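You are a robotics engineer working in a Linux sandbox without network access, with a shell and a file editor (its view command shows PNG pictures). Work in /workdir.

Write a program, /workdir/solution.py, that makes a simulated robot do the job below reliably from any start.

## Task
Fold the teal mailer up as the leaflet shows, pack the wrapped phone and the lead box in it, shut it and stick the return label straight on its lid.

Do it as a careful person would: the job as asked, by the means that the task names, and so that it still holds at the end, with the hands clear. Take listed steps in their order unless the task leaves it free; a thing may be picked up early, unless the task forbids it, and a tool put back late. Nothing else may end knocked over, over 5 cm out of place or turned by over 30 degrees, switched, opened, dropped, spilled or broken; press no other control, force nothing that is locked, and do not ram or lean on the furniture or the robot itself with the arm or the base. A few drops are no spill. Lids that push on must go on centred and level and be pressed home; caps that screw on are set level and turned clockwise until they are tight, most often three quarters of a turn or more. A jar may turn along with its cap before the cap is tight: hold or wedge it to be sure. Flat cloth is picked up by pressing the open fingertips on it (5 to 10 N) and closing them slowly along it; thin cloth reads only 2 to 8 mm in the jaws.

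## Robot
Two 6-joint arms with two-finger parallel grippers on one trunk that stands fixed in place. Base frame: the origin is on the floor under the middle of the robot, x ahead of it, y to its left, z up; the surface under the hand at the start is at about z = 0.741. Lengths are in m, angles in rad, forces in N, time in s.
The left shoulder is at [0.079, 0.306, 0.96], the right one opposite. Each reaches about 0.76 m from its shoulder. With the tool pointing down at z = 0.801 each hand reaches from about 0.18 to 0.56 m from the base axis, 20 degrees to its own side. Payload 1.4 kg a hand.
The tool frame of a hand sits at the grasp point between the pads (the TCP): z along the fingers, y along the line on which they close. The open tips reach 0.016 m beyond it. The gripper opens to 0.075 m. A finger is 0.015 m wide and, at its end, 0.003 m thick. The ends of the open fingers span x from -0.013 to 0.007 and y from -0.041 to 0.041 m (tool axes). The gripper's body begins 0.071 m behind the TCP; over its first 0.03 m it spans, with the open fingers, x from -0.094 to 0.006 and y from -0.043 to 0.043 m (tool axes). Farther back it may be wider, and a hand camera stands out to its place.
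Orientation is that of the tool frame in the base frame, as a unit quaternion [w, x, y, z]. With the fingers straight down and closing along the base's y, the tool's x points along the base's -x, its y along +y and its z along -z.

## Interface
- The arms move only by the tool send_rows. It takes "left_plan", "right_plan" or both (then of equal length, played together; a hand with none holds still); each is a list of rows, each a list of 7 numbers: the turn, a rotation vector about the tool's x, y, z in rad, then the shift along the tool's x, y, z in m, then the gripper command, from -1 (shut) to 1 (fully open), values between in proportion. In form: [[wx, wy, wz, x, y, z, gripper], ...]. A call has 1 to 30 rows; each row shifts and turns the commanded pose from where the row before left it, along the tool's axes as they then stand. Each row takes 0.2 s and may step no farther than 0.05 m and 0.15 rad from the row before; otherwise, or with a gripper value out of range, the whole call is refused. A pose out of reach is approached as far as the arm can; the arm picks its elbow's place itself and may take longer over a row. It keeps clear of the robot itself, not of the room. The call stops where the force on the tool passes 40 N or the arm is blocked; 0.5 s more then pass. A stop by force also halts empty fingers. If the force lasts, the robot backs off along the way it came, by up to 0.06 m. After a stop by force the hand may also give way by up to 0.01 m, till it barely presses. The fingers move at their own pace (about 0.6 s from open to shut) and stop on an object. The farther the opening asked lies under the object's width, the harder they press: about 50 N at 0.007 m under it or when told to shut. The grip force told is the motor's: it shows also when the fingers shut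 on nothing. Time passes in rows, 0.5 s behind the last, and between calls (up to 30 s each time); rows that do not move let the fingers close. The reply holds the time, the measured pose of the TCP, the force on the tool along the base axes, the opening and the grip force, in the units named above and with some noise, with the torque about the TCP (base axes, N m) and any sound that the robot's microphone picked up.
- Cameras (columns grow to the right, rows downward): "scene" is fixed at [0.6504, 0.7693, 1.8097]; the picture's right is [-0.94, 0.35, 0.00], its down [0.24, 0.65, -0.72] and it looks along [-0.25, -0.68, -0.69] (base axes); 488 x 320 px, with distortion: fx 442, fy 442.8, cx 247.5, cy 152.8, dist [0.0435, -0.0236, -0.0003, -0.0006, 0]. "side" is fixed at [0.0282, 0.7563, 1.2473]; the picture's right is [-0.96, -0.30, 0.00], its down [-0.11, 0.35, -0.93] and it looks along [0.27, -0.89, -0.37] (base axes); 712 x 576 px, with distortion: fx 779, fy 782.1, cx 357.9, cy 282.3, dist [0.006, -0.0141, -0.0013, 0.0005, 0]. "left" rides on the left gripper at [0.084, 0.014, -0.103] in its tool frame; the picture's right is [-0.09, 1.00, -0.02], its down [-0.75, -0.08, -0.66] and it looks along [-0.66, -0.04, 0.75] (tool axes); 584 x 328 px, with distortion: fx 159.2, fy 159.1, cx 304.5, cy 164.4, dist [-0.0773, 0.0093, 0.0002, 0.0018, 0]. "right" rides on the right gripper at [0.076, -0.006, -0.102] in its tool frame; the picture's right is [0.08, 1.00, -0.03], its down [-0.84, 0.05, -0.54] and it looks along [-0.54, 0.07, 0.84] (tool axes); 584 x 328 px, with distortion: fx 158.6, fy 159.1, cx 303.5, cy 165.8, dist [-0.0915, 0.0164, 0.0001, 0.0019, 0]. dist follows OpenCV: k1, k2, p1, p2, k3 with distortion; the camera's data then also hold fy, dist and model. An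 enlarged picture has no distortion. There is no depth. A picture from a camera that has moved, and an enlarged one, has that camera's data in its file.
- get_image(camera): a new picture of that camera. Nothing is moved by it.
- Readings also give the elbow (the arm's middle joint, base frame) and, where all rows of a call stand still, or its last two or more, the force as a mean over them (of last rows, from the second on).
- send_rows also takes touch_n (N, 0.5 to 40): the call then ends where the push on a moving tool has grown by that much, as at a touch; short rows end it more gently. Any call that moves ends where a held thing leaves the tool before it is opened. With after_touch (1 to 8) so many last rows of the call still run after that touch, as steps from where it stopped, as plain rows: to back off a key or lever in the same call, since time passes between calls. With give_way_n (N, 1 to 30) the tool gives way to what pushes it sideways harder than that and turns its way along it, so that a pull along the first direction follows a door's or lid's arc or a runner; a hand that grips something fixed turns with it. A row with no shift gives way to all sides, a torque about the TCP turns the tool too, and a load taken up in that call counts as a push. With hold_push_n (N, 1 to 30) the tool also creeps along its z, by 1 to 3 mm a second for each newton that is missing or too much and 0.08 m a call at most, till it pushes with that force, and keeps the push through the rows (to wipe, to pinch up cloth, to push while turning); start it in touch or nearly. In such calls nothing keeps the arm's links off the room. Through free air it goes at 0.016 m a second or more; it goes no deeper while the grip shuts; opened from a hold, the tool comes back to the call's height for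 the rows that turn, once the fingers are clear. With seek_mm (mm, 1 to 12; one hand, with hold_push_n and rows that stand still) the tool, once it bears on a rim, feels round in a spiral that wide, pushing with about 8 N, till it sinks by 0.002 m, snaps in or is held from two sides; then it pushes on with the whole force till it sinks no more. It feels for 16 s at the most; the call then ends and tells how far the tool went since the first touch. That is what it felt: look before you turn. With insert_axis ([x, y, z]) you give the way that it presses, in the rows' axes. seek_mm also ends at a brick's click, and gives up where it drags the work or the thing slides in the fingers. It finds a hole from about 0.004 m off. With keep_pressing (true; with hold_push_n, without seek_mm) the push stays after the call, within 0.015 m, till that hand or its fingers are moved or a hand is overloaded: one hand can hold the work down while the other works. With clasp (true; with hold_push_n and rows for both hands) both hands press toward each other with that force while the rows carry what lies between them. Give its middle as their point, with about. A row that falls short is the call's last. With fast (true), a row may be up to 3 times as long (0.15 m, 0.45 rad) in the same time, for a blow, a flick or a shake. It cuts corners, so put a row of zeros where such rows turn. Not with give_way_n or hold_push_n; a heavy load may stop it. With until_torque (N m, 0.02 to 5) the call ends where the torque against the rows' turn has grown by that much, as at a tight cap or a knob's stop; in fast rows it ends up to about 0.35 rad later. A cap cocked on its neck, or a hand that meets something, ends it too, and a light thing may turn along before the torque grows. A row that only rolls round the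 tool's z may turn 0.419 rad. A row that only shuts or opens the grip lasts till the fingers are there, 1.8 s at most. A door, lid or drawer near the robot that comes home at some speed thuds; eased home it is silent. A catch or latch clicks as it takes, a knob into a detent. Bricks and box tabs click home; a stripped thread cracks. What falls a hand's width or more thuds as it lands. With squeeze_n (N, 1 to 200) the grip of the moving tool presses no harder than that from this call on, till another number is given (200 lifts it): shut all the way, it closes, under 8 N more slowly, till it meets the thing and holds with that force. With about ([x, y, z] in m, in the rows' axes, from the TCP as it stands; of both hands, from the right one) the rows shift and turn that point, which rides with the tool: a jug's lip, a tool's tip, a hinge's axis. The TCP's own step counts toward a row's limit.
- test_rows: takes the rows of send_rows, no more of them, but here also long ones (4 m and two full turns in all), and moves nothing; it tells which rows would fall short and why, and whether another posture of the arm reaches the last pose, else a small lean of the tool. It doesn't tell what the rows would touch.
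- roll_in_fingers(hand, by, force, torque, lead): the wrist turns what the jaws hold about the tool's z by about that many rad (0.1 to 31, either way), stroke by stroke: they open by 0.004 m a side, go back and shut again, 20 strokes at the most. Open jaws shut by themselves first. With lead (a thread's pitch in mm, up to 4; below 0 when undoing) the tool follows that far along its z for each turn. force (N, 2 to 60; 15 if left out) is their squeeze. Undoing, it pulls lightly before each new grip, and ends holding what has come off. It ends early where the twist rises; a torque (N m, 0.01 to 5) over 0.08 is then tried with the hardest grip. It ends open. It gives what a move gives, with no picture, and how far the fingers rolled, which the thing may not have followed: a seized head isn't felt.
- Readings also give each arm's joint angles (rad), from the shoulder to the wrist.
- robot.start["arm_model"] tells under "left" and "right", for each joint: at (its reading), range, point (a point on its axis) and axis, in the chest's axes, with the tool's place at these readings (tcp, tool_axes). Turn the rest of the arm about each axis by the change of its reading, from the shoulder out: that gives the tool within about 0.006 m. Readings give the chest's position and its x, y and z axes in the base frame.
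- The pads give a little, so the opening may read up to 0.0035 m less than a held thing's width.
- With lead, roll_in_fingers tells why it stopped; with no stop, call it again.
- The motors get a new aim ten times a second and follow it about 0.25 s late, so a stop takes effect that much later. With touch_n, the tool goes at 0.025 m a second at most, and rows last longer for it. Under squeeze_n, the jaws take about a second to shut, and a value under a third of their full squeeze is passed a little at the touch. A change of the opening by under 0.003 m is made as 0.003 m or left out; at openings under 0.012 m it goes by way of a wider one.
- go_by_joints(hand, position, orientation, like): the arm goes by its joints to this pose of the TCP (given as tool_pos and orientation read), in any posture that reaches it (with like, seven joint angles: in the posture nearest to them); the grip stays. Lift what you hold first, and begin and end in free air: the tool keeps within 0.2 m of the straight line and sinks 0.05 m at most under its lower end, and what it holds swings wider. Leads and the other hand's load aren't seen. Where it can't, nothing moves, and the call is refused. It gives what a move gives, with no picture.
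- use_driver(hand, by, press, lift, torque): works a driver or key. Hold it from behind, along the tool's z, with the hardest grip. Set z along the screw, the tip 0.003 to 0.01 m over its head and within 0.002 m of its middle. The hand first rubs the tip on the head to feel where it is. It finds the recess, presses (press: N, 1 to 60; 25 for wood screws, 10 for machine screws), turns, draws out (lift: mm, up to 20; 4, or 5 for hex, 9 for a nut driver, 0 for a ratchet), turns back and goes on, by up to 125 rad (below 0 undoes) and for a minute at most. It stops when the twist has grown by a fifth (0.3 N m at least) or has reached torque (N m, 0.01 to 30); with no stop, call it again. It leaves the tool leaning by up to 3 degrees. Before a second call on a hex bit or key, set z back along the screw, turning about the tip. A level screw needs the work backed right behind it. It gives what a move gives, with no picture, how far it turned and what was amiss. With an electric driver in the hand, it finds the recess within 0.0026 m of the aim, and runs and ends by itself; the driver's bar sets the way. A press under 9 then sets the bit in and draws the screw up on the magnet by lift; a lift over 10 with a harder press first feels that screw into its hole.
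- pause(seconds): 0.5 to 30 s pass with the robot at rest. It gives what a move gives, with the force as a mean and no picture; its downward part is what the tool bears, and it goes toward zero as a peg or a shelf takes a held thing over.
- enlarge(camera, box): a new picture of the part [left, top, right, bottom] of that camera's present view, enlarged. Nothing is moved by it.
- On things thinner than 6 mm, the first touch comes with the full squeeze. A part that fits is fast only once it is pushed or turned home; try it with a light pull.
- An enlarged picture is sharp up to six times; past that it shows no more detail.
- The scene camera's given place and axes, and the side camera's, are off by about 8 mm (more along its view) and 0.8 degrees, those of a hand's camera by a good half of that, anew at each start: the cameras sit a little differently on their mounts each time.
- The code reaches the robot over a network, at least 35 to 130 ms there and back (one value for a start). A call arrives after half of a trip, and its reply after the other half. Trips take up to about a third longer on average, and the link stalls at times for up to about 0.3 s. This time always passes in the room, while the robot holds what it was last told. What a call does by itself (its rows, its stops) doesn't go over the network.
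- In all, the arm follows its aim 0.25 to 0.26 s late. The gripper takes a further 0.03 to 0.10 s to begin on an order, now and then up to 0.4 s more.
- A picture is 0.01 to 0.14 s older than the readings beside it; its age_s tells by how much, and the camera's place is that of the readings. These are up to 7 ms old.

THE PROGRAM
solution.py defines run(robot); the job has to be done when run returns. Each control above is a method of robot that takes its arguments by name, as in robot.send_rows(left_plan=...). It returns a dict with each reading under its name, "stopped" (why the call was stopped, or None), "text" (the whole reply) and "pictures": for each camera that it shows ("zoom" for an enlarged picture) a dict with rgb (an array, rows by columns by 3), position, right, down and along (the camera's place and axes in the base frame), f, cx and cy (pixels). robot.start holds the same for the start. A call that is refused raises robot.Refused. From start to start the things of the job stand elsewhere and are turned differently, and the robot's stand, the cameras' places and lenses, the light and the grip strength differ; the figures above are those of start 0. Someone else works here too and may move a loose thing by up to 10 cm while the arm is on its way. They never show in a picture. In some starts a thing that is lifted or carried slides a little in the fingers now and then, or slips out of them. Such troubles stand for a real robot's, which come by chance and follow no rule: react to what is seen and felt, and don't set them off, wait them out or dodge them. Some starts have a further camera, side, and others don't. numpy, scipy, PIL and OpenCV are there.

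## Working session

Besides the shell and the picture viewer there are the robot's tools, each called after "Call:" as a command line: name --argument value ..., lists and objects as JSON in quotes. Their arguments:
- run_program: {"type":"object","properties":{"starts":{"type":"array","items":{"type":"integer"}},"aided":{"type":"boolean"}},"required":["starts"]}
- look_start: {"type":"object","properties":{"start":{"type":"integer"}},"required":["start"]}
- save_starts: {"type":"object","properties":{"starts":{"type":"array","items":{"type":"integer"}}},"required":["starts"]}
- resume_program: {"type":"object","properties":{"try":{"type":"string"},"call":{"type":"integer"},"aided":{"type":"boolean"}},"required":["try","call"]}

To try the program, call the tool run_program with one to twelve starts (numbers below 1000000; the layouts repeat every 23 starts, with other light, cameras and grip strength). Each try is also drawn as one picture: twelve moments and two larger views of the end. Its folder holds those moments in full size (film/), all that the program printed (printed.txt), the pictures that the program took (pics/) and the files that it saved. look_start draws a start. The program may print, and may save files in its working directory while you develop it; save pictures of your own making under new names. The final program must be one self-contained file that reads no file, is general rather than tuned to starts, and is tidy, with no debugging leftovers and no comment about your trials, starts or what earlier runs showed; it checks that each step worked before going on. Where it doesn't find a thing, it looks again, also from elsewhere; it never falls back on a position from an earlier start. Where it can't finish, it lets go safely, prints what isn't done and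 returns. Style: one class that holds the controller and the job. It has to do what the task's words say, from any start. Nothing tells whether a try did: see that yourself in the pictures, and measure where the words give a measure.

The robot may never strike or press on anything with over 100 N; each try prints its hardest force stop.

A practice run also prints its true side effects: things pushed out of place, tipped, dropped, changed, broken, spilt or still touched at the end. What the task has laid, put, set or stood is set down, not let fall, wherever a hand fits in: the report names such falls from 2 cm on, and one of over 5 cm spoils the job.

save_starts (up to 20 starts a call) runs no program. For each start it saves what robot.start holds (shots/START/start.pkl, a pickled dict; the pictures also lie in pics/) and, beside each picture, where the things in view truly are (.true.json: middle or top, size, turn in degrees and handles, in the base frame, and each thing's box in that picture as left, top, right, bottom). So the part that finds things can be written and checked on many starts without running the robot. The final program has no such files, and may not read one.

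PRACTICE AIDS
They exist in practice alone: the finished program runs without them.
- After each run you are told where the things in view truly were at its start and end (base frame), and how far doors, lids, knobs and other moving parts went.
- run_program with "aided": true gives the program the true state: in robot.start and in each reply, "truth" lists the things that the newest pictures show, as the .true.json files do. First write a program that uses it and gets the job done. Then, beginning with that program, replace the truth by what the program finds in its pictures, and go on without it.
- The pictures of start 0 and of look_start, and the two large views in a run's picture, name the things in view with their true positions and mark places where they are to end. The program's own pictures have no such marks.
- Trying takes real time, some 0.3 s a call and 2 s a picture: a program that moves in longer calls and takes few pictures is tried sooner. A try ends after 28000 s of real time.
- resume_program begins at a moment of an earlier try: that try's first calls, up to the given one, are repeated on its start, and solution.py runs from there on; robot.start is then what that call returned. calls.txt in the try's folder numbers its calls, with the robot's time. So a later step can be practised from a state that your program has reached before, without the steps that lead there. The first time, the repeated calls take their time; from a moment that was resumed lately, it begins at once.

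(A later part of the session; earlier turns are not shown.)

View /workdir/view/sides.png

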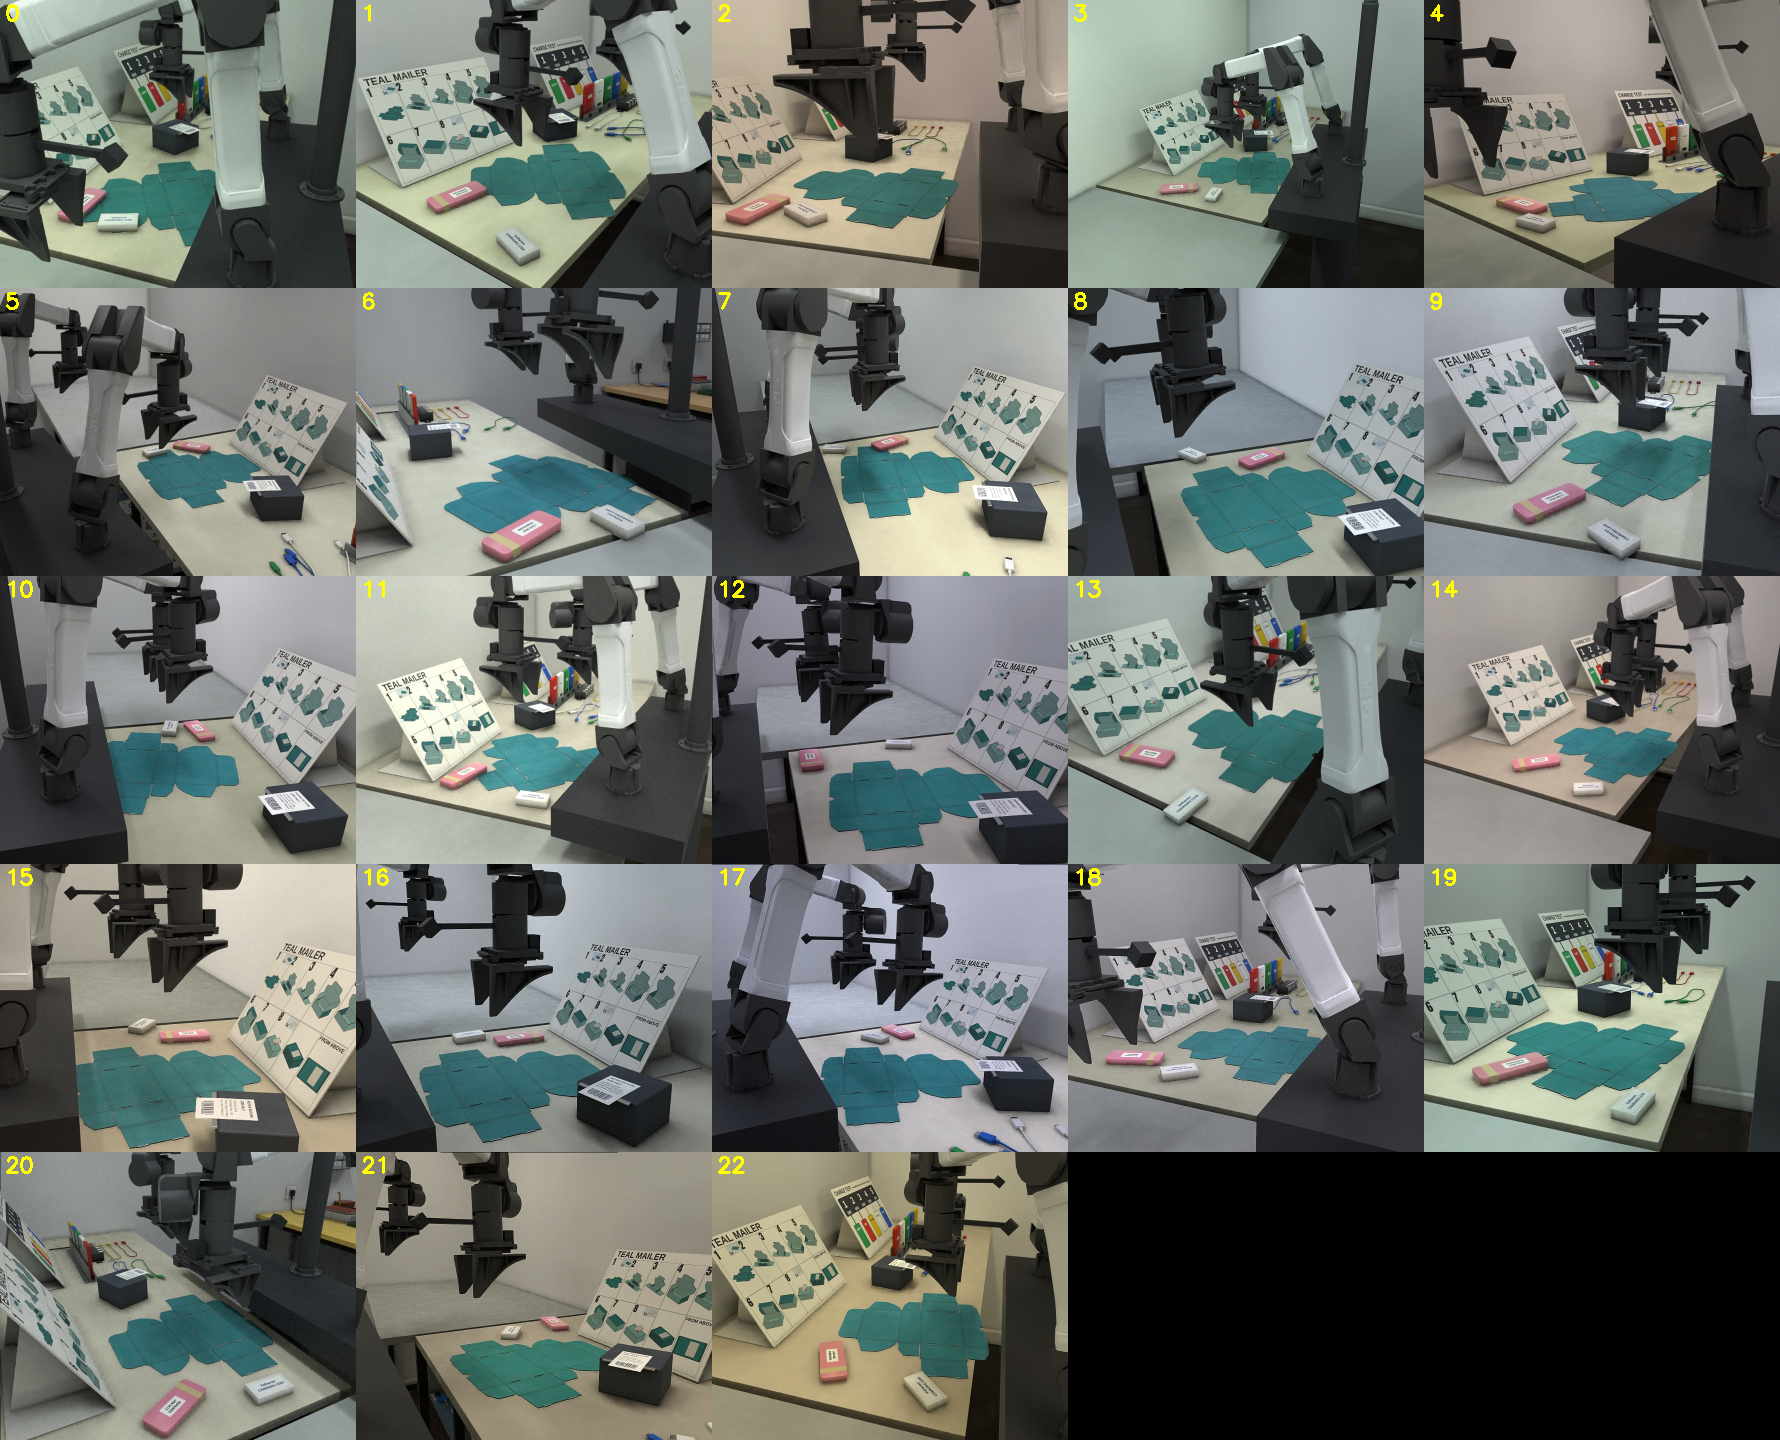

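```bash
cd /workdir; ls runs runs/*/ runs/003_start14/pics; cut -c1-600 runs/003_start14/printed.txt | head -8; cat runs/003_start14/calls.txt
```

```text
runs:
003_start14

runs/003_start14/:
calls.txt
film
film.png
pics
printed.txt
solution.py

runs/003_start14/pics:
000_left.json
000_left.png
000_right.json
000_right.png
000_scene.json
000_scene.png
000_side.json
000_side.png
001_zoom.json
001_zoom.png
002_zoom.json
002_zoom.png
003_zoom.json
003_zoom.png
004_zoom.json
004_zoom.png
005_zoom.json
005_zoom.png
006_zoom.json
006_zoom.png
007_zoom.json
007_zoom.png
008_zoom.json
008_zoom.png
[{"name": "teal mailer", "centre": [0.36, -0.04, 0.737], "size": [0.181, 0.112, 0.002], "yaw": -100.0, "tilt": 0, "foot_top_z": [0.736, 0.738]}, {"name": "wrapped phone", "centre": [0.601, 0.161, 0.744], "size": [0.138, 0.058, 0.017], "yaw": -140.0, "tilt": 0, "foot_top_z": [0.736, 0.753]}, {"name": "teal mailer inside", "top": [0.364, -0.041, 0.738], "size": [0.142, 0.086], "yaw": -100.0}, {"name": "lead box", "centre": [0.392, 0.243, 0.745], "size": [0.078, 0.041, 0.019], "yaw": -154.0, "tilt": 0, "foot_top_z": [0.736, 0.755]}, {"name": "return label", "centre": [0.521, -0.296, 0.811], "size
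1.53 times; it has an f, cx and cy of its own {'position': array([ 0.1238, -0.6118,  1.4535]), 'right': array([ 0.7975, -0.6033,  0.    ]), 'down': array([-0.3839, -0.5075, -0.7714]), 'along': array([ 0.4654,  0.6152, -0.6364]), 'f': 665.0, 'cx': 105.3, 'cy': 190.2, 'age_s': 0.101, 'rgb': (321, 488, 3)}
[{"name": "teal mailer", "centre": [0.36, -0.04, 0.737], "size": [0.181, 0.112, 0.002], "yaw": -100.0, "tilt": 0, "foot_top_z": [0.736, 0.738]}, {"name": "wrapped phone", "centre": [0.601, 0.161, 0.744], "size": [0.138, 0.058, 0.017], "yaw": -140.0, "tilt": 0, "foot_top_z": [0.736, 0.753]}, {"name": "teal mailer inside", "top": [0.364, -0.041, 0.738], "size": [0.142, 0.086], "yaw": -100.0}, {"name": "lead box", "centre": [0.392, 0.243, 0.745], "size": [0.078, 0.041, 0.019], "yaw": -154.0, "tilt": 0, "foot_top_z": [0.736, 0.755]}, {"name": "return label", "centre": [0.521, -0.296, 0.811], "size
3.22 times; it has an f, cx and cy of its own {'position': array([ 0.1238, -0.6118,  1.4535]), 'right': array([ 0.7975, -0.6033,  0.    ]), 'down': array([-0.3839, -0.5075, -0.7714]), 'along': array([ 0.4654,  0.6152, -0.6364]), 'f': 1396.2, 'cx': -31.1, 'cy': 367.7, 'age_s': 0.078, 'rgb': (321, 488, 3)}
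[{"name": "teal mailer", "centre": [0.36, -0.04, 0.737], "size": [0.181, 0.112, 0.002], "yaw": -100.0, "tilt": 0, "foot_top_z": [0.736, 0.738]}, {"name": "wrapped phone", "centre": [0.601, 0.161, 0.744], "size": [0.138, 0.058, 0.017], "yaw": -140.0, "tilt": 0, "foot_top_z": [0.736, 0.753]}, {"name": "teal mailer inside", "top": [0.364, -0.041, 0.738], "size": [0.142, 0.086], "yaw": -100.0}, {"name": "lead box", "centre": [0.392, 0.243, 0.745], "size": [0.078, 0.041, 0.019], "yaw": -154.0, "tilt": 0, "foot_top_z": [0.736, 0.755]}, {"name": "return label", "centre": [0.521, -0.296, 0.811], "size
3.24 times; it has an f, cx and cy of its own {'position': array([ 0.1238, -0.6118,  1.4535]), 'right': array([ 0.7975, -0.6033,  0.    ]), 'down': array([-0.3839, -0.5075, -0.7714]), 'along': array([ 0.4654,  0.6152, -0.6364]), 'f': 1403.1, 'cx': -299.0, 'cy': 303.7, 'age_s': 0.091, 'rgb': (321, 488, 3)}
[{"name": "teal mailer", "centre": [0.36, -0.04, 0.737], "size": [0.181, 0.112, 0.002], "yaw": -100.0, "tilt": 0, "foot_top_z": [0.736, 0.738]}, {"name": "wrapped phone", "centre": [0.601, 0.161, 0.744], "size": [0.138, 0.058, 0.017], "yaw": -140.0, "tilt": 0, "foot_top_z": [0.736, 0.753]}, {"name": "teal mailer inside", "top": [0.364, -0.041, 0.738], "size": [0.142, 0.086], "yaw": -100.0}, {"name": "lead box", "centre": [0.392, 0.243, 0.745], "size": [0.078, 0.041, 0.019], "yaw": -154.0, "tilt": 0, "foot_top_z": [0.736, 0.755]}, {"name": "return label", "centre": [0.521, -0.296, 0.811], "size
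3.21 times; it has an f, cx and cy of its own {'position': array([ 0.1238, -0.6118,  1.4535]), 'right': array([ 0.7975, -0.6033,  0.    ]), 'down': array([-0.3839, -0.5075, -0.7714]), 'along': array([ 0.4654,  0.6152, -0.6364]), 'f': 1390.4, 'cx': -30.3, 'cy': 175.2, 'age_s': 0.058, 'rgb': (321, 488, 3)}
1 0.1 s enlarge
2 0.2 s enlarge
3 0.2 s enlarge
4 0.3 s enlarge
5 0.4 s enlarge
6 0.5 s enlarge
7 0.6 s enlarge
8 0.7 s enlarge
```

```bash
cd /workdir; cat > dev/mont.py <<'E'
import sys,cv2,numpy as np,os
# mont.py out cols scale files...
out,cols,sc=sys.argv[1],int(sys.argv[2]),float(sys.argv[3])
fs=sys.argv[4:]
ims=[cv2.imread(f) for f in fs]
ims=[cv2.resize(i,None,fx=sc,fy=sc,interpolation=cv2.INTER_CUBIC if sc>1 else cv2.INTER_AREA) for i in ims]
h=max(i.shape[0] for i in ims);w=max(i.shape[1] for i in ims)
rows=(len(ims)+cols-1)//cols
M=np.zeros((rows*h,cols*w,3),np.uint8)
for k,(i,f) in enumerate(zip(ims,fs)):
    cv2.putText(i,os.path.basename(f)[:-4],(3,14),0,0.5,(0,0,0),3)
    cv2.putText(i,os.path.basename(f)[:-4],(3,14),0,0.5,(0,255,255),1)
    M[k//cols*h:k//cols*h+i.shape[0],k%cols*w:k%cols*w+i.shape[1]]=i
cv2.imwrite('/workdir/view/'+out+'.png',M)
E
python3 dev/mont.py a 2 1.6 runs/003_start14/pics/00[2-7]_zoom.png
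```

```text
(no output)
```

View /workdir/view/a.png

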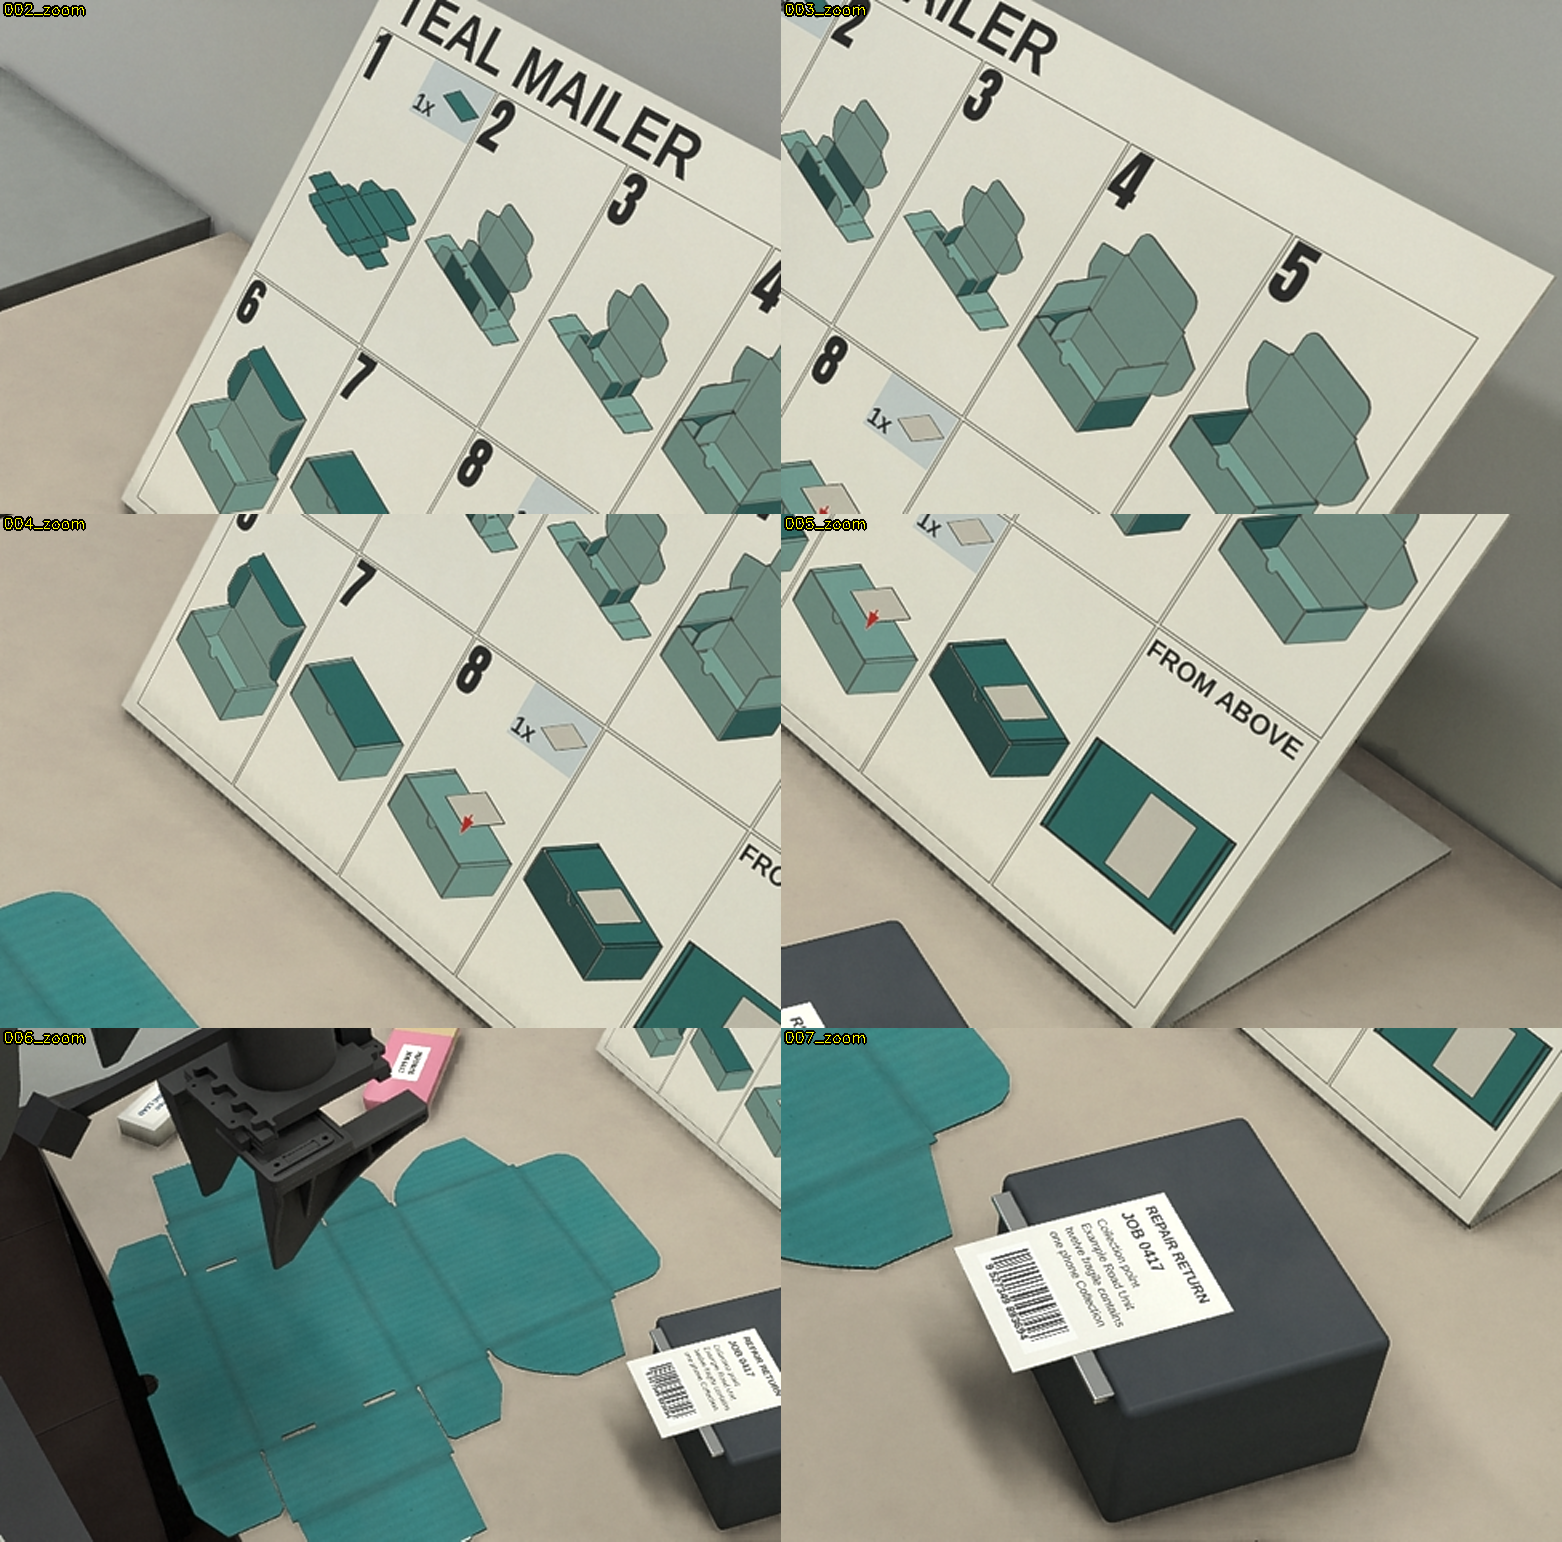

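```bash
cd /workdir; pip list 2>/dev/null; which gcc g++ cc; cat > dev/geo.py <<'E'
import json,glob,pickle,numpy as np,collections
D=collections.defaultdict(lambda: collections.defaultdict(list))
for s in range(23):
    T={}
    for f in glob.glob(f'shots/{s}/pics/*.true.json'):
        for t in json.load(open(f))['things']: T[t['name']]=t
    m=T['teal mailer']; c=np.array(m['centre']); a=np.radians(m['yaw'])
    R=np.array([[np.cos(a),np.sin(a),0],[-np.sin(a),np.cos(a),0],[0,0,1]])
    for n,t in T.items():
        for k in ['centre','pivot','top']:
            if k in t: D[n][k].append(R@(np.array(t[k])-c))
        if 'handles' in t: D[n]['h'].append(R@(np.array(t['handles'][0])-c))
        if 'axis' in t: D[n]['ax'].append(R@np.array(t['axis'])/1000)
    print(s,c,m['yaw']+90,[ (n[:5],np.round(R@(np.array(T[n]['centre'])-c)*1000)[:2].tolist(),(T[n]['yaw']-m['yaw']+180)%360-180) for n in ['wrapped phone','lead box','return label']], 'robot',np.round(R@(-c)*1000)[:2])
for n in sorted(D):
    if 'mailer' in n: print(n,len(list(D[n].values())[0]),{k:np.round(np.mean(v,0)*1000,1).tolist() for k,v in D[n].items()})
E
python3 dev/geo.py
```

```text
0 [ 0.268 -0.105  0.742] 28.0 [('wrapp', [-9.0, 266.0], -31.0), ('lead ', [-107.0, 184.0], -100.0), ('retur', [309.0, -56.0], -55.0)] robot [-219. -187.]
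1 [ 0.42  -0.058  0.734] 41.0 [('wrapp', [-90.0, 306.0], -58.0), ('lead ', [-293.0, 181.0], -153.0), ('retur', [262.0, -20.0], -73.0)] robot [-319. -279.]
2 [ 0.339 -0.069  0.731] -9.0 [('wrapp', [-245.0, 236.0], 175.0), ('lead ', [-233.0, 131.0], 66.0), ('retur', [277.0, 179.0], -10.0)] robot [ -15. -346.]
3 [ 0.32  -0.077  0.74 ] 16.0 [('wrapp', [-199.0, 323.0], 102.0), ('lead ', [-248.0, 184.0], -13.0), ('retur', [280.0, 6.0], 7.0)] robot [-162. -286.]
4 [ 0.435 -0.017  0.735] -38.0 [('wrapp', [-278.0, 30.0], -54.0), ('lead ', [-255.0, -108.0], -47.0), ('retur', [129.0, 322.0], 49.0)] robot [ 254. -353.]
5 [0.491 0.044 0.747] -10.0 [('wrapp', [-182.0, 128.0], 41.0), ('lead ', [-187.0, -21.0], -81.0), ('retur', [284.0, 120.0], -19.0)] robot [ 129. -476.]
6 [ 0.282 -0.002  0.741] 23.0 [('wrapp', [-127.0, 244.0], -88.0), ('lead ', [-213.0, 102.0], -10.0), ('retur', [385.0, 70.0], -26.0)] robot [-112. -259.]
7 [0.333 0.009 0.749] -10.0 [('wrapp', [-211.0, 66.0], -60.0), ('lead ', [-188.0, -132.0], 79.0), ('retur', [262.0, 231.0], -16.0)] robot [  67. -326.]
8 [0.427 0.056 0.742] 2.0 [('wrapp', [-200.0, 155.0], -76.0), ('lead ', [-310.0, -19.0], 21.0), ('retur', [262.0, 130.0], -11.0)] robot [  41. -429.]
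9 [ 0.28  -0.035  0.745] -24.0 [('wrapp', [-296.0, 58.0], -8.0), ('lead ', [-306.0, -108.0], 83.0), ('retur', [222.0, 163.0], 9.0)] robot [  82. -270.]
10 [ 0.239 -0.046  0.75 ] -19.0 [('wrapp', [-228.0, 175.0], -155.0), ('lead ', [-233.0, 80.0], -3.0), ('retur', [243.0, 340.0], 17.0)] robot [  34. -241.]
11 [0.351 0.054 0.739] -35.0 [('wrapp', [-242.0, 50.0], 27.0), ('lead ', [-134.0, -164.0], -44.0), ('retur', [149.0, 317.0], 10.0)] robot [ 246. -257.]
12 [ 0.407 -0.17   0.747] -11.0 [('wrapp', [-235.0, -166.0], -171.0), ('lead ', [-320.0, 96.0], 77.0), ('retur', [236.0, 175.0], -2.0)] robot [ -89. -432.]
13 [ 0.369 -0.085  0.74 ] -1.0 [('wrapp', [-246.0, 257.0], -75.0), ('lead ', [-329.0, 45.0], -3.0), ('retur', [229.0, 221.0], -23.0)] robot [ -79. -370.]
14 [ 0.36  -0.04   0.737] -10.0 [('wrapp', [-240.0, 202.0], -40.0), ('lead ', [-284.0, -18.0], -54.0), ('retur', [224.0, 203.0], -10.0)] robot [  23. -361.]
15 [ 0.271 -0.124  0.732] 4.0 [('wrapp', [-221.0, 203.0], 80.0), ('lead ', [-336.0, 112.0], -44.0), ('retur', [265.0, 89.0], -24.0)] robot [-143. -262.]
16 [ 0.328 -0.124  0.746] -5.0 [('wrapp', [-228.0, 177.0], -92.0), ('lead ', [-292.0, 50.0], 94.0), ('retur', [257.0, 152.0], 20.0)] robot [ -95. -338.]
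17 [ 0.326 -0.106  0.735] -17.0 [('wrapp', [-339.0, 133.0], 26.0), ('lead ', [-276.0, 47.0], 47.0), ('retur', [142.0, 274.0], -11.0)] robot [  -6. -343.]
18 [ 0.338 -0.105  0.734] 6.0 [('wrapp', [-203.0, 319.0], 106.0), ('lead ', [-244.0, 171.0], -52.0), ('retur', [282.0, 121.0], -2.0)] robot [-140. -325.]
19 [ 0.451 -0.035  0.749] -12.0 [('wrapp', [-198.0, 117.0], -21.0), ('lead ', [-183.0, -150.0], 6.0), ('retur', [253.0, 169.0], -7.0)] robot [  60. -448.]
20 [ 0.253 -0.022  0.741] -1.0 [('wrapp', [-235.0, 222.0], 118.0), ('lead ', [-277.0, 30.0], -91.0), ('retur', [298.0, 128.0], 20.0)] robot [ -18. -253.]
21 [ 0.448 -0.014  0.731] 1.0 [('wrapp', [-253.0, 304.0], 166.0), ('lead ', [-226.0, 124.0], 141.0), ('retur', [263.0, 127.0], 27.0)] robot [ -22. -448.]
22 [ 0.314 -0.139  0.733] 11.0 [('wrapp', [-191.0, 258.0], 18.0), ('lead ', [-271.0, 43.0], 35.0), ('retur', [278.0, 124.0], -19.0)] robot [-196. -282.]
teal mailer 23 {'centre': [0.0, 0.0, 0.0]}
teal mailer back wall 19 {'centre': [-0.1, 85.1, -0.1], 'pivot': [0.1, 56.0, -0.1], 'ax': [1.0, 0.0, 0.0]}
teal mailer front wall 18 {'centre': [0.0, -84.6, 0.0], 'pivot': [-0.0, -56.0, 0.0], 'ax': [-1.0, -0.0, 0.0]}
teal mailer inside 23 {'top': [-0.0, 3.9, 1.0]}
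teal mailer left back ear 12 {'centre': [-113.2, 83.2, 0.0], 'pivot': [-88.6, 85.3, 0.0], 'h': [-132.6, 79.4, 0.0], 'ax': [-0.0, 1.0, 0.0]}
teal mailer left front ear 15 {'centre': [-113.0, -83.5, 0.0], 'pivot': [-88.4, -85.6, 0.0], 'h': [-132.4, -79.6, 0.0], 'ax': [-0.0, 1.0, 0.0]}
teal mailer left inner wall 16 {'centre': [-182.3, -0.1, 0.0], 'pivot': [-153.7, -0.1, 0.0], 'h': [-203.0, -0.2, -0.1], 'ax': [-0.0, 1.0, 0.0]}
teal mailer left lid wing 5 {'centre': [-104.1, 170.6, 0.0], 'pivot': [-82.5, 168.0, 0.0], 'h': [-124.7, 182.1, 0.0], 'ax': [0.0, 1.0, 0.0]}
teal mailer left outer wall 19 {'centre': [-120.1, -0.2, 0.0], 'pivot': [-90.9, -0.0, 0.0], 'ax': [-0.0, 1.0, 0.0]}
teal mailer left wall top 17 {'centre': [-151.3, 0.1, 0.0], 'pivot': [-148.8, 0.1, 0.0], 'ax': [-0.0, 1.0, 0.0]}
teal mailer lid 7 {'centre': [0.0, 169.0, 0.0], 'pivot': [-0.1, 114.0, 0.0], 'ax': [1.0, -0.0, 0.0]}
teal mailer right back ear 19 {'centre': [113.0, 83.4, -0.1], 'pivot': [88.4, 85.5, -0.1], 'h': [132.3, 79.4, -0.1], 'ax': [0.0, -1.0, 0.0]}
teal mailer right front ear 19 {'centre': [113.0, -83.3, 0.1], 'pivot': [88.6, -85.4, 0.0], 'h': [132.5, -79.4, 0.1], 'ax': [0.0, -1.0, 0.0]}
teal mailer right inner wall 21 {'centre': [182.2, 0.1, 0.0], 'pivot': [153.6, 0.1, 0.0], 'h': [203.0, 0.1, 0.0], 'ax': [0.0, -1.0, 0.0]}
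teal mailer right lid wing 10 {'centre': [104.2, 170.5, 0.1], 'pivot': [82.5, 168.2, 0.1], 'h': [124.6, 181.9, 0.1], 'ax': [-0.0, -1.0, 0.0]}
teal mailer right outer wall 21 {'centre': [119.9, 0.0, 0.0], 'pivot': [90.8, 0.0, 0.0], 'ax': [0.0, -1.0, 0.0]}
teal mailer right wall top 21 {'centre': [151.3, 0.0, 0.0], 'pivot': [148.7, 0.0, 0.0], 'ax': [0.0, -1.0, 0.0]}
teal mailer tuck flap 1 {'centre': [0.2, 250.2, 0.0], 'pivot': [-0.1, 224.0, 0.0], 'h': [-0.3, 267.9, 0.0], 'ax': [1.0, -0.0, 0.0]}which: no gcc in (/usr/local/sbin:/usr/local/bin:/usr/sbin:/usr/bin:/sbin:/bin)
which: no g++ in (/usr/local/sbin:/usr/local/bin:/usr/sbin:/usr/bin:/sbin:/bin)
which: no cc in (/usr/local/sbin:/usr/local/bin:/usr/sbin:/usr/bin:/sbin:/bin)
```

```bash
cd /workdir; python3 -c "
import numpy,scipy,cv2,PIL;print(numpy.__version__,scipy.__version__,cv2.__version__,PIL.__version__)
import importlib
for m in ['matplotlib','numba','sklearn','skimage']:
    print(m, importlib.util.find_spec(m) is not None)
"
cat > solution.py <<'E'
import numpy as np, json, time, pickle, os
from scipy.spatial.transform import Rotation as Rot
def Q(q): return Rot.from_quat([q[1],q[2],q[3],q[0]]).as_matrix()
DOWN=np.diag([-1.,1,-1])
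def rz(a): return Rot.from_euler('z',a,degrees=True).as_matrix()
def rx(a): return Rot.from_euler('x',a,degrees=True).as_matrix()
def ry(a): return Rot.from_euler('y',a,degrees=True).as_matrix()
def run(robot):
    s=robot.start
    print(os.getcwd())
    cmd={h:[np.array(s[h+'_tool_pos']),Q(s[h+'_orientation'])] for h in ('left','right')}
    def move(h,p,R,g,show=False,**kw):
        p=np.array(p,float);p0,R0=cmd[h]
        w=Rot.from_matrix(R0.T@R).as_rotvec()
        n=int(max(1,np.ceil(np.linalg.norm(p-p0)/0.03),np.ceil(np.linalg.norm(w)/0.14)))
        rows=[]
        for i in range(n):
            Ri=R0@Rot.from_rotvec(w*i/n).as_matrix()
            rows.append([*map(float,w/n),*map(float,Ri.T@(p-p0)/n),g])
        t=time.time()
        r=robot.send_rows(**{h+'_plan':rows},**kw)
        cmd[h]=[p,R]
        if show: print(r['text'],list(r.keys()),list(r['pictures']))
        print(h,n,'real %.1f'%(time.time()-t),r['time_s'],r['stopped'],'err',np.round((np.array(r[h+'_tool_pos'])-p)*1000,1),np.round(np.degrees(Rot.from_matrix(Q(r[h+'_orientation'])@R.T).as_rotvec()),1),r[h+'_ft_force'],r[h+'_joint angles'],r[h+'_finger_gap'])
        return r
    for i in range(3): move('right',cmd['right'][0],cmd['right'][1],1,show=i==0)
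    move('left',[0.35,0.2,0.95],DOWN,1)
    move('right',[0.35,-0.2,0.95],DOWN,1)
    print(robot.test_rows(right_plan=[[0,0,0,0,0,0.1,1],[0,0,0,0.2,0,0.,1],[0,0,0,-0.7,0,0.,1]])['text'])
    for d in [0.002,0.004,0.006,0.008,0.01,0.02,0.018,0.016,0.014,0.012,0.01,0.0]:
        move('right',[0.35,-0.2+d,0.95],DOWN,1)
    for d in [0.002,0.004,0.006,0.008,0.01,0.02,0.018,0.016,0.014,0.012,0.01,0.0]:
        move('right',[0.35,-0.2,0.95+d],DOWN,1)
    move('right',[0.40,-0.16,0.86],rz(90)@ry(-30)@DOWN,1)
    move('left',[0.37,0.06,0.86],DOWN,1)
    t=time.time()
    r=robot.get_image(camera='right');print(r['text'],list(r.keys()),time.time()-t)
    r=robot.get_image(camera='left')
    r=robot.get_image(camera='scene')
    r=robot.get_image(camera='side')
E
```

```text
2.3.5 1.16.1 4.12.0 12.3.0
matplotlib False
numba False
sklearn False
skimage False
```

Call:
run_program --starts '[14]' --aided true

```text
start 14: the program ran to its end; ended at 30 s after 36 calls; force stops 0; side effects: none; picture: runs/004_start14/film.png
truly, at the start (base frame, m): teal mailer middle [0.36, -0.04, 0.737], turned -100.0 degrees; wrapped phone middle [0.601, 0.161, 0.744], turned -140.0 degrees; teal mailer inside top [0.364, -0.041, 0.738], turned -100.0 degrees; lead box middle [0.392, 0.243, 0.745], turned -154.0 degrees; return label middle [0.521, -0.296, 0.811], turned -110.0 degrees; teal mailer left front ear middle [0.297, 0.085, 0.737], turned to -0.0 degrees (shut 90.0, open 0.0); teal mailer right outer wall middle [0.339, -0.159, 0.737], turned to -0.0 degrees (shut 90.0, open 0.0); teal mailer right front ear middle [0.258, -0.137, 0.737], turned to -0.0 degrees (shut 90.0, open 0.0); teal mailer left wall top middle [0.386, 0.109, 0.737], turned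 to 0.0 degrees (shut 90.0, open 0.0); teal mailer right wall top middle [0.334, -0.189, 0.737], turned to 0.0 degrees (shut 90.0, open 0.0); teal mailer left outer wall middle [0.381, 0.078, 0.737], turned to -0.0 degrees (shut 90.0, open 0.0); teal mailer left inner wall middle [0.391, 0.139, 0.737], turned to 0.0 degrees (shut 90.0, open 0.0); teal mailer front wall middle [0.277, -0.026, 0.737], turned to 0.0 degrees (shut 90.0, open 0.0); teal mailer right inner wall middle [0.329, -0.22, 0.737], turned to 0.0 degrees (shut 90.0, open 0.0); teal mailer right back ear middle [0.423, -0.166, 0.737], turned to 0.0 degrees (shut 90.0, open 0.0); teal mailer back wall middle [0.444, -0.055, 0.737], turned to -0.0 degrees (shut 90.0, open 0.0)
truly, at the end (base frame, m): teal mailer middle [0.36, -0.04, 0.737], turned -100.0 degrees; wrapped phone middle [0.601, 0.161, 0.744], turned -140.0 degrees; teal mailer inside top [0.364, -0.041, 0.738], turned -100.0 degrees; lead box middle [0.392, 0.243, 0.745], turned -154.0 degrees; return label middle [0.521, -0.296, 0.811], turned -110.0 degrees; teal mailer left outer wall middle [0.381, 0.078, 0.737], turned to -0.0 degrees (shut 90.0, open 0.0); teal mailer right back ear middle [0.423, -0.166, 0.737], turned to 0.0 degrees (shut 90.0, open 0.0); teal mailer left wall top middle [0.386, 0.109, 0.737], turned to 0.0 degrees (shut 90.0, open 0.0); teal mailer left front ear middle [0.297, 0.085, 0.737], turned to -0.0 degrees (shut 90.0, open 0.0); teal mailer right outer wall middle [0.339, -0.159, 0.737], turned to -0.0 degrees (shut 90.0, open 0.0); teal mailer left inner wall middle [0.391, 0.139, 0.737], turned to 0.0 degrees (shut 90.0, open 0.0); teal mailer right wall top middle [0.334, -0.189, 0.737], turned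 to 0.0 degrees (shut 90.0, open 0.0); teal mailer left back ear middle [0.462, 0.057, 0.737], turned to 0.0 degrees (shut 90.0, open 0.0); teal mailer right inner wall middle [0.329, -0.22, 0.737], turned to 0.0 degrees (shut 90.0, open 0.0); teal mailer right lid wing middle [0.51, -0.172, 0.737], turned to 0.0 degrees (shut 90.0, open 0.0); teal mailer back wall middle [0.444, -0.055, 0.737], turned to -0.0 degrees (shut 90.0, open 0.0)
truly, parts that move: teal mailer left front ear turns from 90 (shut) to 0 (open) degrees: -0 at the start, -0 to -0 on the way, -0 at the end; teal mailer right outer wall turns from 90 (shut) to 0 (open) degrees: -0 at the start, -0 to -0 on the way, -0 at the end; teal mailer right front ear turns from 90 (shut) to 0 (open) degrees: -0 at the start, -0 to -0 on the way, -0 at the end; teal mailer left wall top turns from 90 (shut) to 0 (open) degrees: 0 at the start, 0 to 0 on the way, 0 at the end; teal mailer right wall top turns from 90 (shut) to 0 (open) degrees: 0 at the start, 0 to 0 on the way, 0 at the end; teal mailer left outer wall turns from 90 (shut) to 0 (open) degrees: -0 at the start, -0 to -0 on the way, -0 at the end; teal mailer left inner wall turns from 90 (shut) to 0 (open) degrees: 0 at the start, 0 to 0 on the way, 0 at the end; teal mailer front wall turns from 90 (shut) to 0 (open) degrees: 0 at the start, 0 to 0 on the way, 0 at the end
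ne err [-1.6  2.9  1.1] [ 0.6 -0.3  0.1] [-1.8, -0.6, 0.1] [0.335, 0.304, 0.0, 1.588, 1.241, 1.564, 0.333] 0.0749
right 1 real 0.5 13.2 None err [-1.3  4.   0.8] [ 0.5 -0.3 -0.1] [-1.7, -1.0, -1.1] [0.332, 0.304, 0.0, 1.588, 1.241, 1.564, 0.333] 0.0749
right 1 real 0.5 14.0 None err [-0.7  4.5  1. ] [ 0.5 -0.3 -0.2] [-1.3, -0.7, -0.3] [0.328, 0.304, 0.0, 1.588, 1.243, 1.564, 0.332] 0.0749
right 1 real 0.5 14.8 None err [ 1.6  3.9 -0.2] [ 0.3 -0.1 -0.6] [1.9, 0.7, 0.9] [0.297, 0.304, 0.0, 1.593, 1.241, 1.564, 0.307] 0.0749
right 1 real 0.5 15.6 None err [ 1.3  3.6 -2.1] [ 0.3  0.  -0.3] [0.3, 0.8, 0.2] [0.297, 0.304, 0.0, 1.593, 1.243, 1.564, 0.302] 0.0749
right 1 real 0.4 16.4 None err [ 0.   3.2 -3.9] [ 0.3  0.3 -0.3] [-0.8, -0.1, -1.1] [0.295, 0.304, 0.0, 1.593, 1.248, 1.564, 0.302] 0.0749
right 1 real 0.6 17.2 None err [-1.3  2.7 -5.5] [ 0.2  0.6 -0.3] [-0.9, 0.0, -0.6] [0.295, 0.304, 0.0, 1.593, 1.253, 1.564, 0.3] 0.0749
right 1 real 0.4 18.0 None err [-2.9  2.  -6.9] [ 0.1  1.  -0.3] [-1.2, -0.2, -1.4] [0.295, 0.304, 0.0, 1.592, 1.262, 1.564, 0.3] 0.0749
right 1 real 0.5 18.8 None err [-3.   2.1 -7.3] [ 0.1  1.1 -0.3] [-1.0, 0.3, -1.6] [0.295, 0.304, 0.0, 1.587, 1.269, 1.564, 0.3] 0.0749
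right 1 real 0.5 19.6 None err [-1.2  2.7 -7.7] [ 0.2  0.7 -0.3] [-0.8, 0.5, -0.8] [0.295, 0.304, 0.0, 1.546, 1.302, 1.564, 0.3] 0.0749
right 1 real 0.5 20.4 None err [-2.7  2.2 -5.6] [ 0.   1.1 -0.2] [-0.5, 0.3, -1.5] [0.295, 0.304, 0.0, 1.546, 1.309, 1.564, 0.3] 0.0749
right 1 real 0.5 21.2 None err [-2.6  2.3 -3.7] [ 0.1  1.  -0.3] [0.0, -0.3, 0.0] [0.295, 0.304, 0.0, 1.548, 1.307, 1.564, 0.3] 0.0749
right 1 real 0.5 22.0 None err [-1.8  2.5 -1.7] [ 0.1  0.8 -0.3] [1.4, 0.1, 0.8] [0.295, 0.304, 0.0, 1.548, 1.304, 1.564, 0.3] 0.0749
right 1 real 0.6 22.8 None err [ 0.   3.  -0.4] [ 0.2  0.6 -0.3] [1.7, 1.1, 1.2] [0.295, 0.304, 0.0, 1.548, 1.297, 1.564, 0.3] 0.0749
right 1 real 0.5 23.6 None err [0.1 3.1 0.6] [ 0.3  0.5 -0.3] [2.4, 0.0, 0.1] [0.295, 0.304, 0.0, 1.553, 1.29, 1.564, 0.3] 0.0749
right 1 real 0.5 24.4 None err [-1.   2.8  1.7] [ 0.2  0.6 -0.3] [2.0, 1.0, 1.8] [0.295, 0.304, 0.0, 1.588, 1.257, 1.564, 0.3] 0.0749
right 12 real 1.7 27.4 None err [ 0.2 -1.4  6.7] [-1.1  0.1 -1.9] [-0.1, 0.2, 1.9] [0.278, 0.346, 0.0, 1.881, 0.747, 1.091, -1.218] 0.0749
left 6 real 1.2 29.1 None err [-5.   4.5  4.7] [ 0.   0.8 -0.9] [-4.1, 2.4, 0.1] [0.592, 0.653, 0.0, 1.419, 1.08, 1.562, 0.576] 0.0749
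taken ['stopped', 'text', 'taken', 'truth', 'pictures'] 0.5329136848449707
```

```bash
cd /workdir; cut -c1-400 runs/004_start14/printed.txt | head -48; ls runs/004_start14/pics; python3 dev/mont.py a 2 1.3 $(ls runs/004_start14/pics/*.png | tail -4)
```

```text
/workdir/runs/004_start14
time_s: 0.8
left_tool_pos: [0.3091, 0.1217, 0.9496]
left_orientation: [-0.001, 0.005, 1.0, -0.005]
left_ft_force: [0.0, 0.0, -0.4]
left_mean force: [0.04, 0.18, -0.13]
left_ft_torque: [-0.03, 0.02, 0.01]
left_finger_gap: 0.0749
left_grasp_force: 0.0
left_joint angles: [0.543, 0.274, 0.0, 1.634, 1.23, 1.562, 0.532]
left_elbow: [0.1382, 0.2531, 1.2139]
right_tool_pos: [0.3097, -0.1156, 0.9499]
right_orientation: [-0.003, -0.008, 1.0, 0.005]
right_ft_force: [0.1, -0.5, 0.8]
right_mean force: [-0.13, 0.09, 0.11]
right_ft_torque: [0.02, 0.03, 0.01]
right_finger_gap: 0.0749
right_grasp_force: 0.1
right_joint angles: [0.557, 0.293, 0.0, 1.609, 1.241, 1.559, 0.541]
right_elbow: [0.1419, -0.2489, 1.213]
right joints allow a turn about the tool's z of: [1.571, -2.793]
chest position: [0.0002, 0.0001, 0.9601]
chest axes: [[1.0, 0.0, 0.0], [0.0, 1.0, 0.0], [0.0, 0.0, 1.0]] ['stopped', 'text', 'time_s', 'left_tool_pos', 'left_orientation', 'left_ft_force', 'left_mean force', 'left_ft_torque', 'left_finger_gap', 'left_grasp_force', 'left_joint angles', 'left_elbow', 'right_tool_pos', 'right_orientation', 'right_ft_force', 'right_mean force', 'right_ft_torque', 'right_finger_gap', 'right_grasp_force', 'rig
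right 1 real 0.5 0.8 None err [-0.1  0.2  0. ] [ 0.  -0.   0.1] [0.1, -0.5, 0.8] [0.557, 0.293, 0.0, 1.609, 1.241, 1.559, 0.541] 0.0749
right 1 real 0.5 1.6 None err [-0.1  0.2  0. ] [ 0.  -0.   0.1] [0.3, -0.2, 1.0] [0.557, 0.293, 0.0, 1.609, 1.241, 1.559, 0.541] 0.0749
right 1 real 0.5 2.4 None err [-0.1  0.2  0. ] [ 0.  -0.   0.1] [-0.8, 0.1, 0.2] [0.557, 0.293, 0.0, 1.609, 1.241, 1.559, 0.541] 0.0749
left 3 real 0.8 3.8 None err [-2.5  0.1  0.1] [-0.3 -0.3  0.6] [-3.7, -0.1, -1.0] [0.29, 0.281, 0.0, 1.621, 1.232, 1.567, 0.3] 0.0749
right 4 real 0.9 5.2 None err [-1.6  3.3 -1.5] [ 0.3  0.3 -1. ] [-1.1, 0.4, -1.3] [0.297, 0.3, 0.0, 1.606, 1.241, 1.564, 0.314] 0.0749
right hand would fall short: row 2, 3 (row 2: the arm would meet the robot's body; short by 0.022 m and 0.0 rad; no clear posture reaches the last pose from here)
right 1 real 0.5 6.0 None err [-1.8  1.  -1.5] [ 0.3  0.3 -0.5] [-1.4, 0.3, -0.6] [0.297, 0.3, 0.0, 1.604, 1.243, 1.564, 0.305] 0.0749
right 1 real 0.5 6.8 None err [-1.9 -0.4 -1.5] [ 0.3  0.3 -0.3] [-0.9, -1.6, -0.2] [0.298, 0.3, 0.0, 1.606, 1.241, 1.564, 0.305] 0.0749
right 1 real 0.6 7.7 None err [-2.  -1.9 -1.4] [ 0.3  0.3 -0.3] [-2.2, -0.1, -0.7] [0.3, 0.3, 0.0, 1.606, 1.243, 1.564, 0.305] 0.0749
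right 1 real 0.5 8.4 None err [-2.5 -2.  -1.5] [0.3 0.3 0. ] [-2.5, -0.9, -1.5] [0.305, 0.3, 0.0, 1.606, 1.243, 1.564, 0.307] 0.0749
right 1 real 0.5 9.2 None err [-1.7 -2.2 -0.5] [0.3 0.2 0.2] [-3.3, -1.4, -1.1] [0.311, 0.3, 0.0, 1.6, 1.243, 1.564, 0.307] 0.0749
right 1 real 0.5 10.1 None err [-2.3 -1.7  1.1] [ 0.5 -0.3  0.6] [-3.3, -2.0, -1.7] [0.34, 0.304, 0.0, 1.588, 1.243, 1.564, 0.332] 0.0749
right 1 real 0.5 10.8 None err [-2.1  0.1  0.9] [ 0.5 -0.3  0.3] [-2.4, -1.4, -1.0] [0.339, 0.304, 0.0, 1.588, 1.243, 1.564, 0.335] 0.0749
right 1 real 0.6 11.6 None err [-2.1  1.4  1.2] [ 0.5 -0.3  0.2] [-2.9, -0.5, -0.6] [0.337, 0.304, 0.0, 1.588, 1.243, 1.564, 0.335] 0.0749
right 1 real 0.5 12.4 None err [-1.6  2.9  1.1] [ 0.6 -0.3  0.1] [-1.8, -0.6, 0.1] [0.335, 0.304, 0.0, 1.588, 1.241, 1.564, 0.333] 0.0749
right 1 real 0.5 13.2 None err [-1.3  4.   0.8] [ 0.5 -0.3 -0.1] [-1.7, -1.0, -1.1] [0.332, 0.304, 0.0, 1.588, 1.241, 1.564, 0.333] 0.0749
right 1 real 0.5 14.0 None err [-0.7  4.5  1. ] [ 0.5 -0.3 -0.2] [-1.3, -0.7, -0.3] [0.328, 0.304, 0.0, 1.588, 1.243, 1.564, 0.332] 0.0749
right 1 real 0.5 14.8 None err [ 1.6  3.9 -0.2] [ 0.3 -0.1 -0.6] [1.9, 0.7, 0.9] [0.297, 0.304, 0.0, 1.593, 1.241, 1.564, 0.307] 0.0749
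right 1 real 0.5 15.6 None err [ 1.3  3.6 -2.1] [ 0.3  0.  -0.3] [0.3, 0.8, 0.2] [0.297, 0.304, 0.0, 1.593, 1.243, 1.564, 0.302] 0.0749
right 1 real 0.4 16.4 None err [ 0.   3.2 -3.9] [ 0.3  0.3 -0.3] [-0.8, -0.1, -1.1] [0.295, 0.304, 0.0, 1.593, 1.248, 1.564, 0.302] 0.0749
right 1 real 0.6 17.2 None err [-1.3  2.7 -5.5] [ 0.2  0.6 -0.3] [-0.9, 0.0, -0.6] [0.295, 0.304, 0.0, 1.593, 1.253, 1.564, 0.3] 0.0749
right 1 real 0.4 18.0 None err [-2.9  2.  -6.9] [ 0.1  1.  -0.3] [-1.2, -0.2, -1.4] [0.295, 0.304, 0.0, 1.592, 1.262, 1.564, 0.3] 0.0749
right 1 real 0.5 18.8 None err [-3.   2.1 -7.3] [ 0.1  1.1 -0.3] [-1.0, 0.3, -1.6] [0.295, 0.304, 0.0, 1.587, 1.269, 1.564, 0.3] 0.0749
right 1 real 0.5 19.6 None err [-1.2  2.7 -7.7] [ 0.2  0.7 -0.3] [-0.8, 0.5, -0.8] [0.295, 0.304, 0.0, 1.546, 1.302, 1.564, 0.3] 0.0749
right 1 real 0.5 20.4 None err [-2.7  2.2 -5.6] [ 0.   1.1 -0.2] [-0.5, 0.3, -1.5] [0.295, 0.304, 0.0, 1.546, 1.309, 1.564, 0.3] 0.0749
000_left.json
000_left.png
000_right.json
000_right.png
000_scene.json
000_scene.png
000_side.json
000_side.png
038_right.json
038_right.png
039_left.json
039_left.png
040_scene.json
040_scene.png
041_side.json
041_side.png
```

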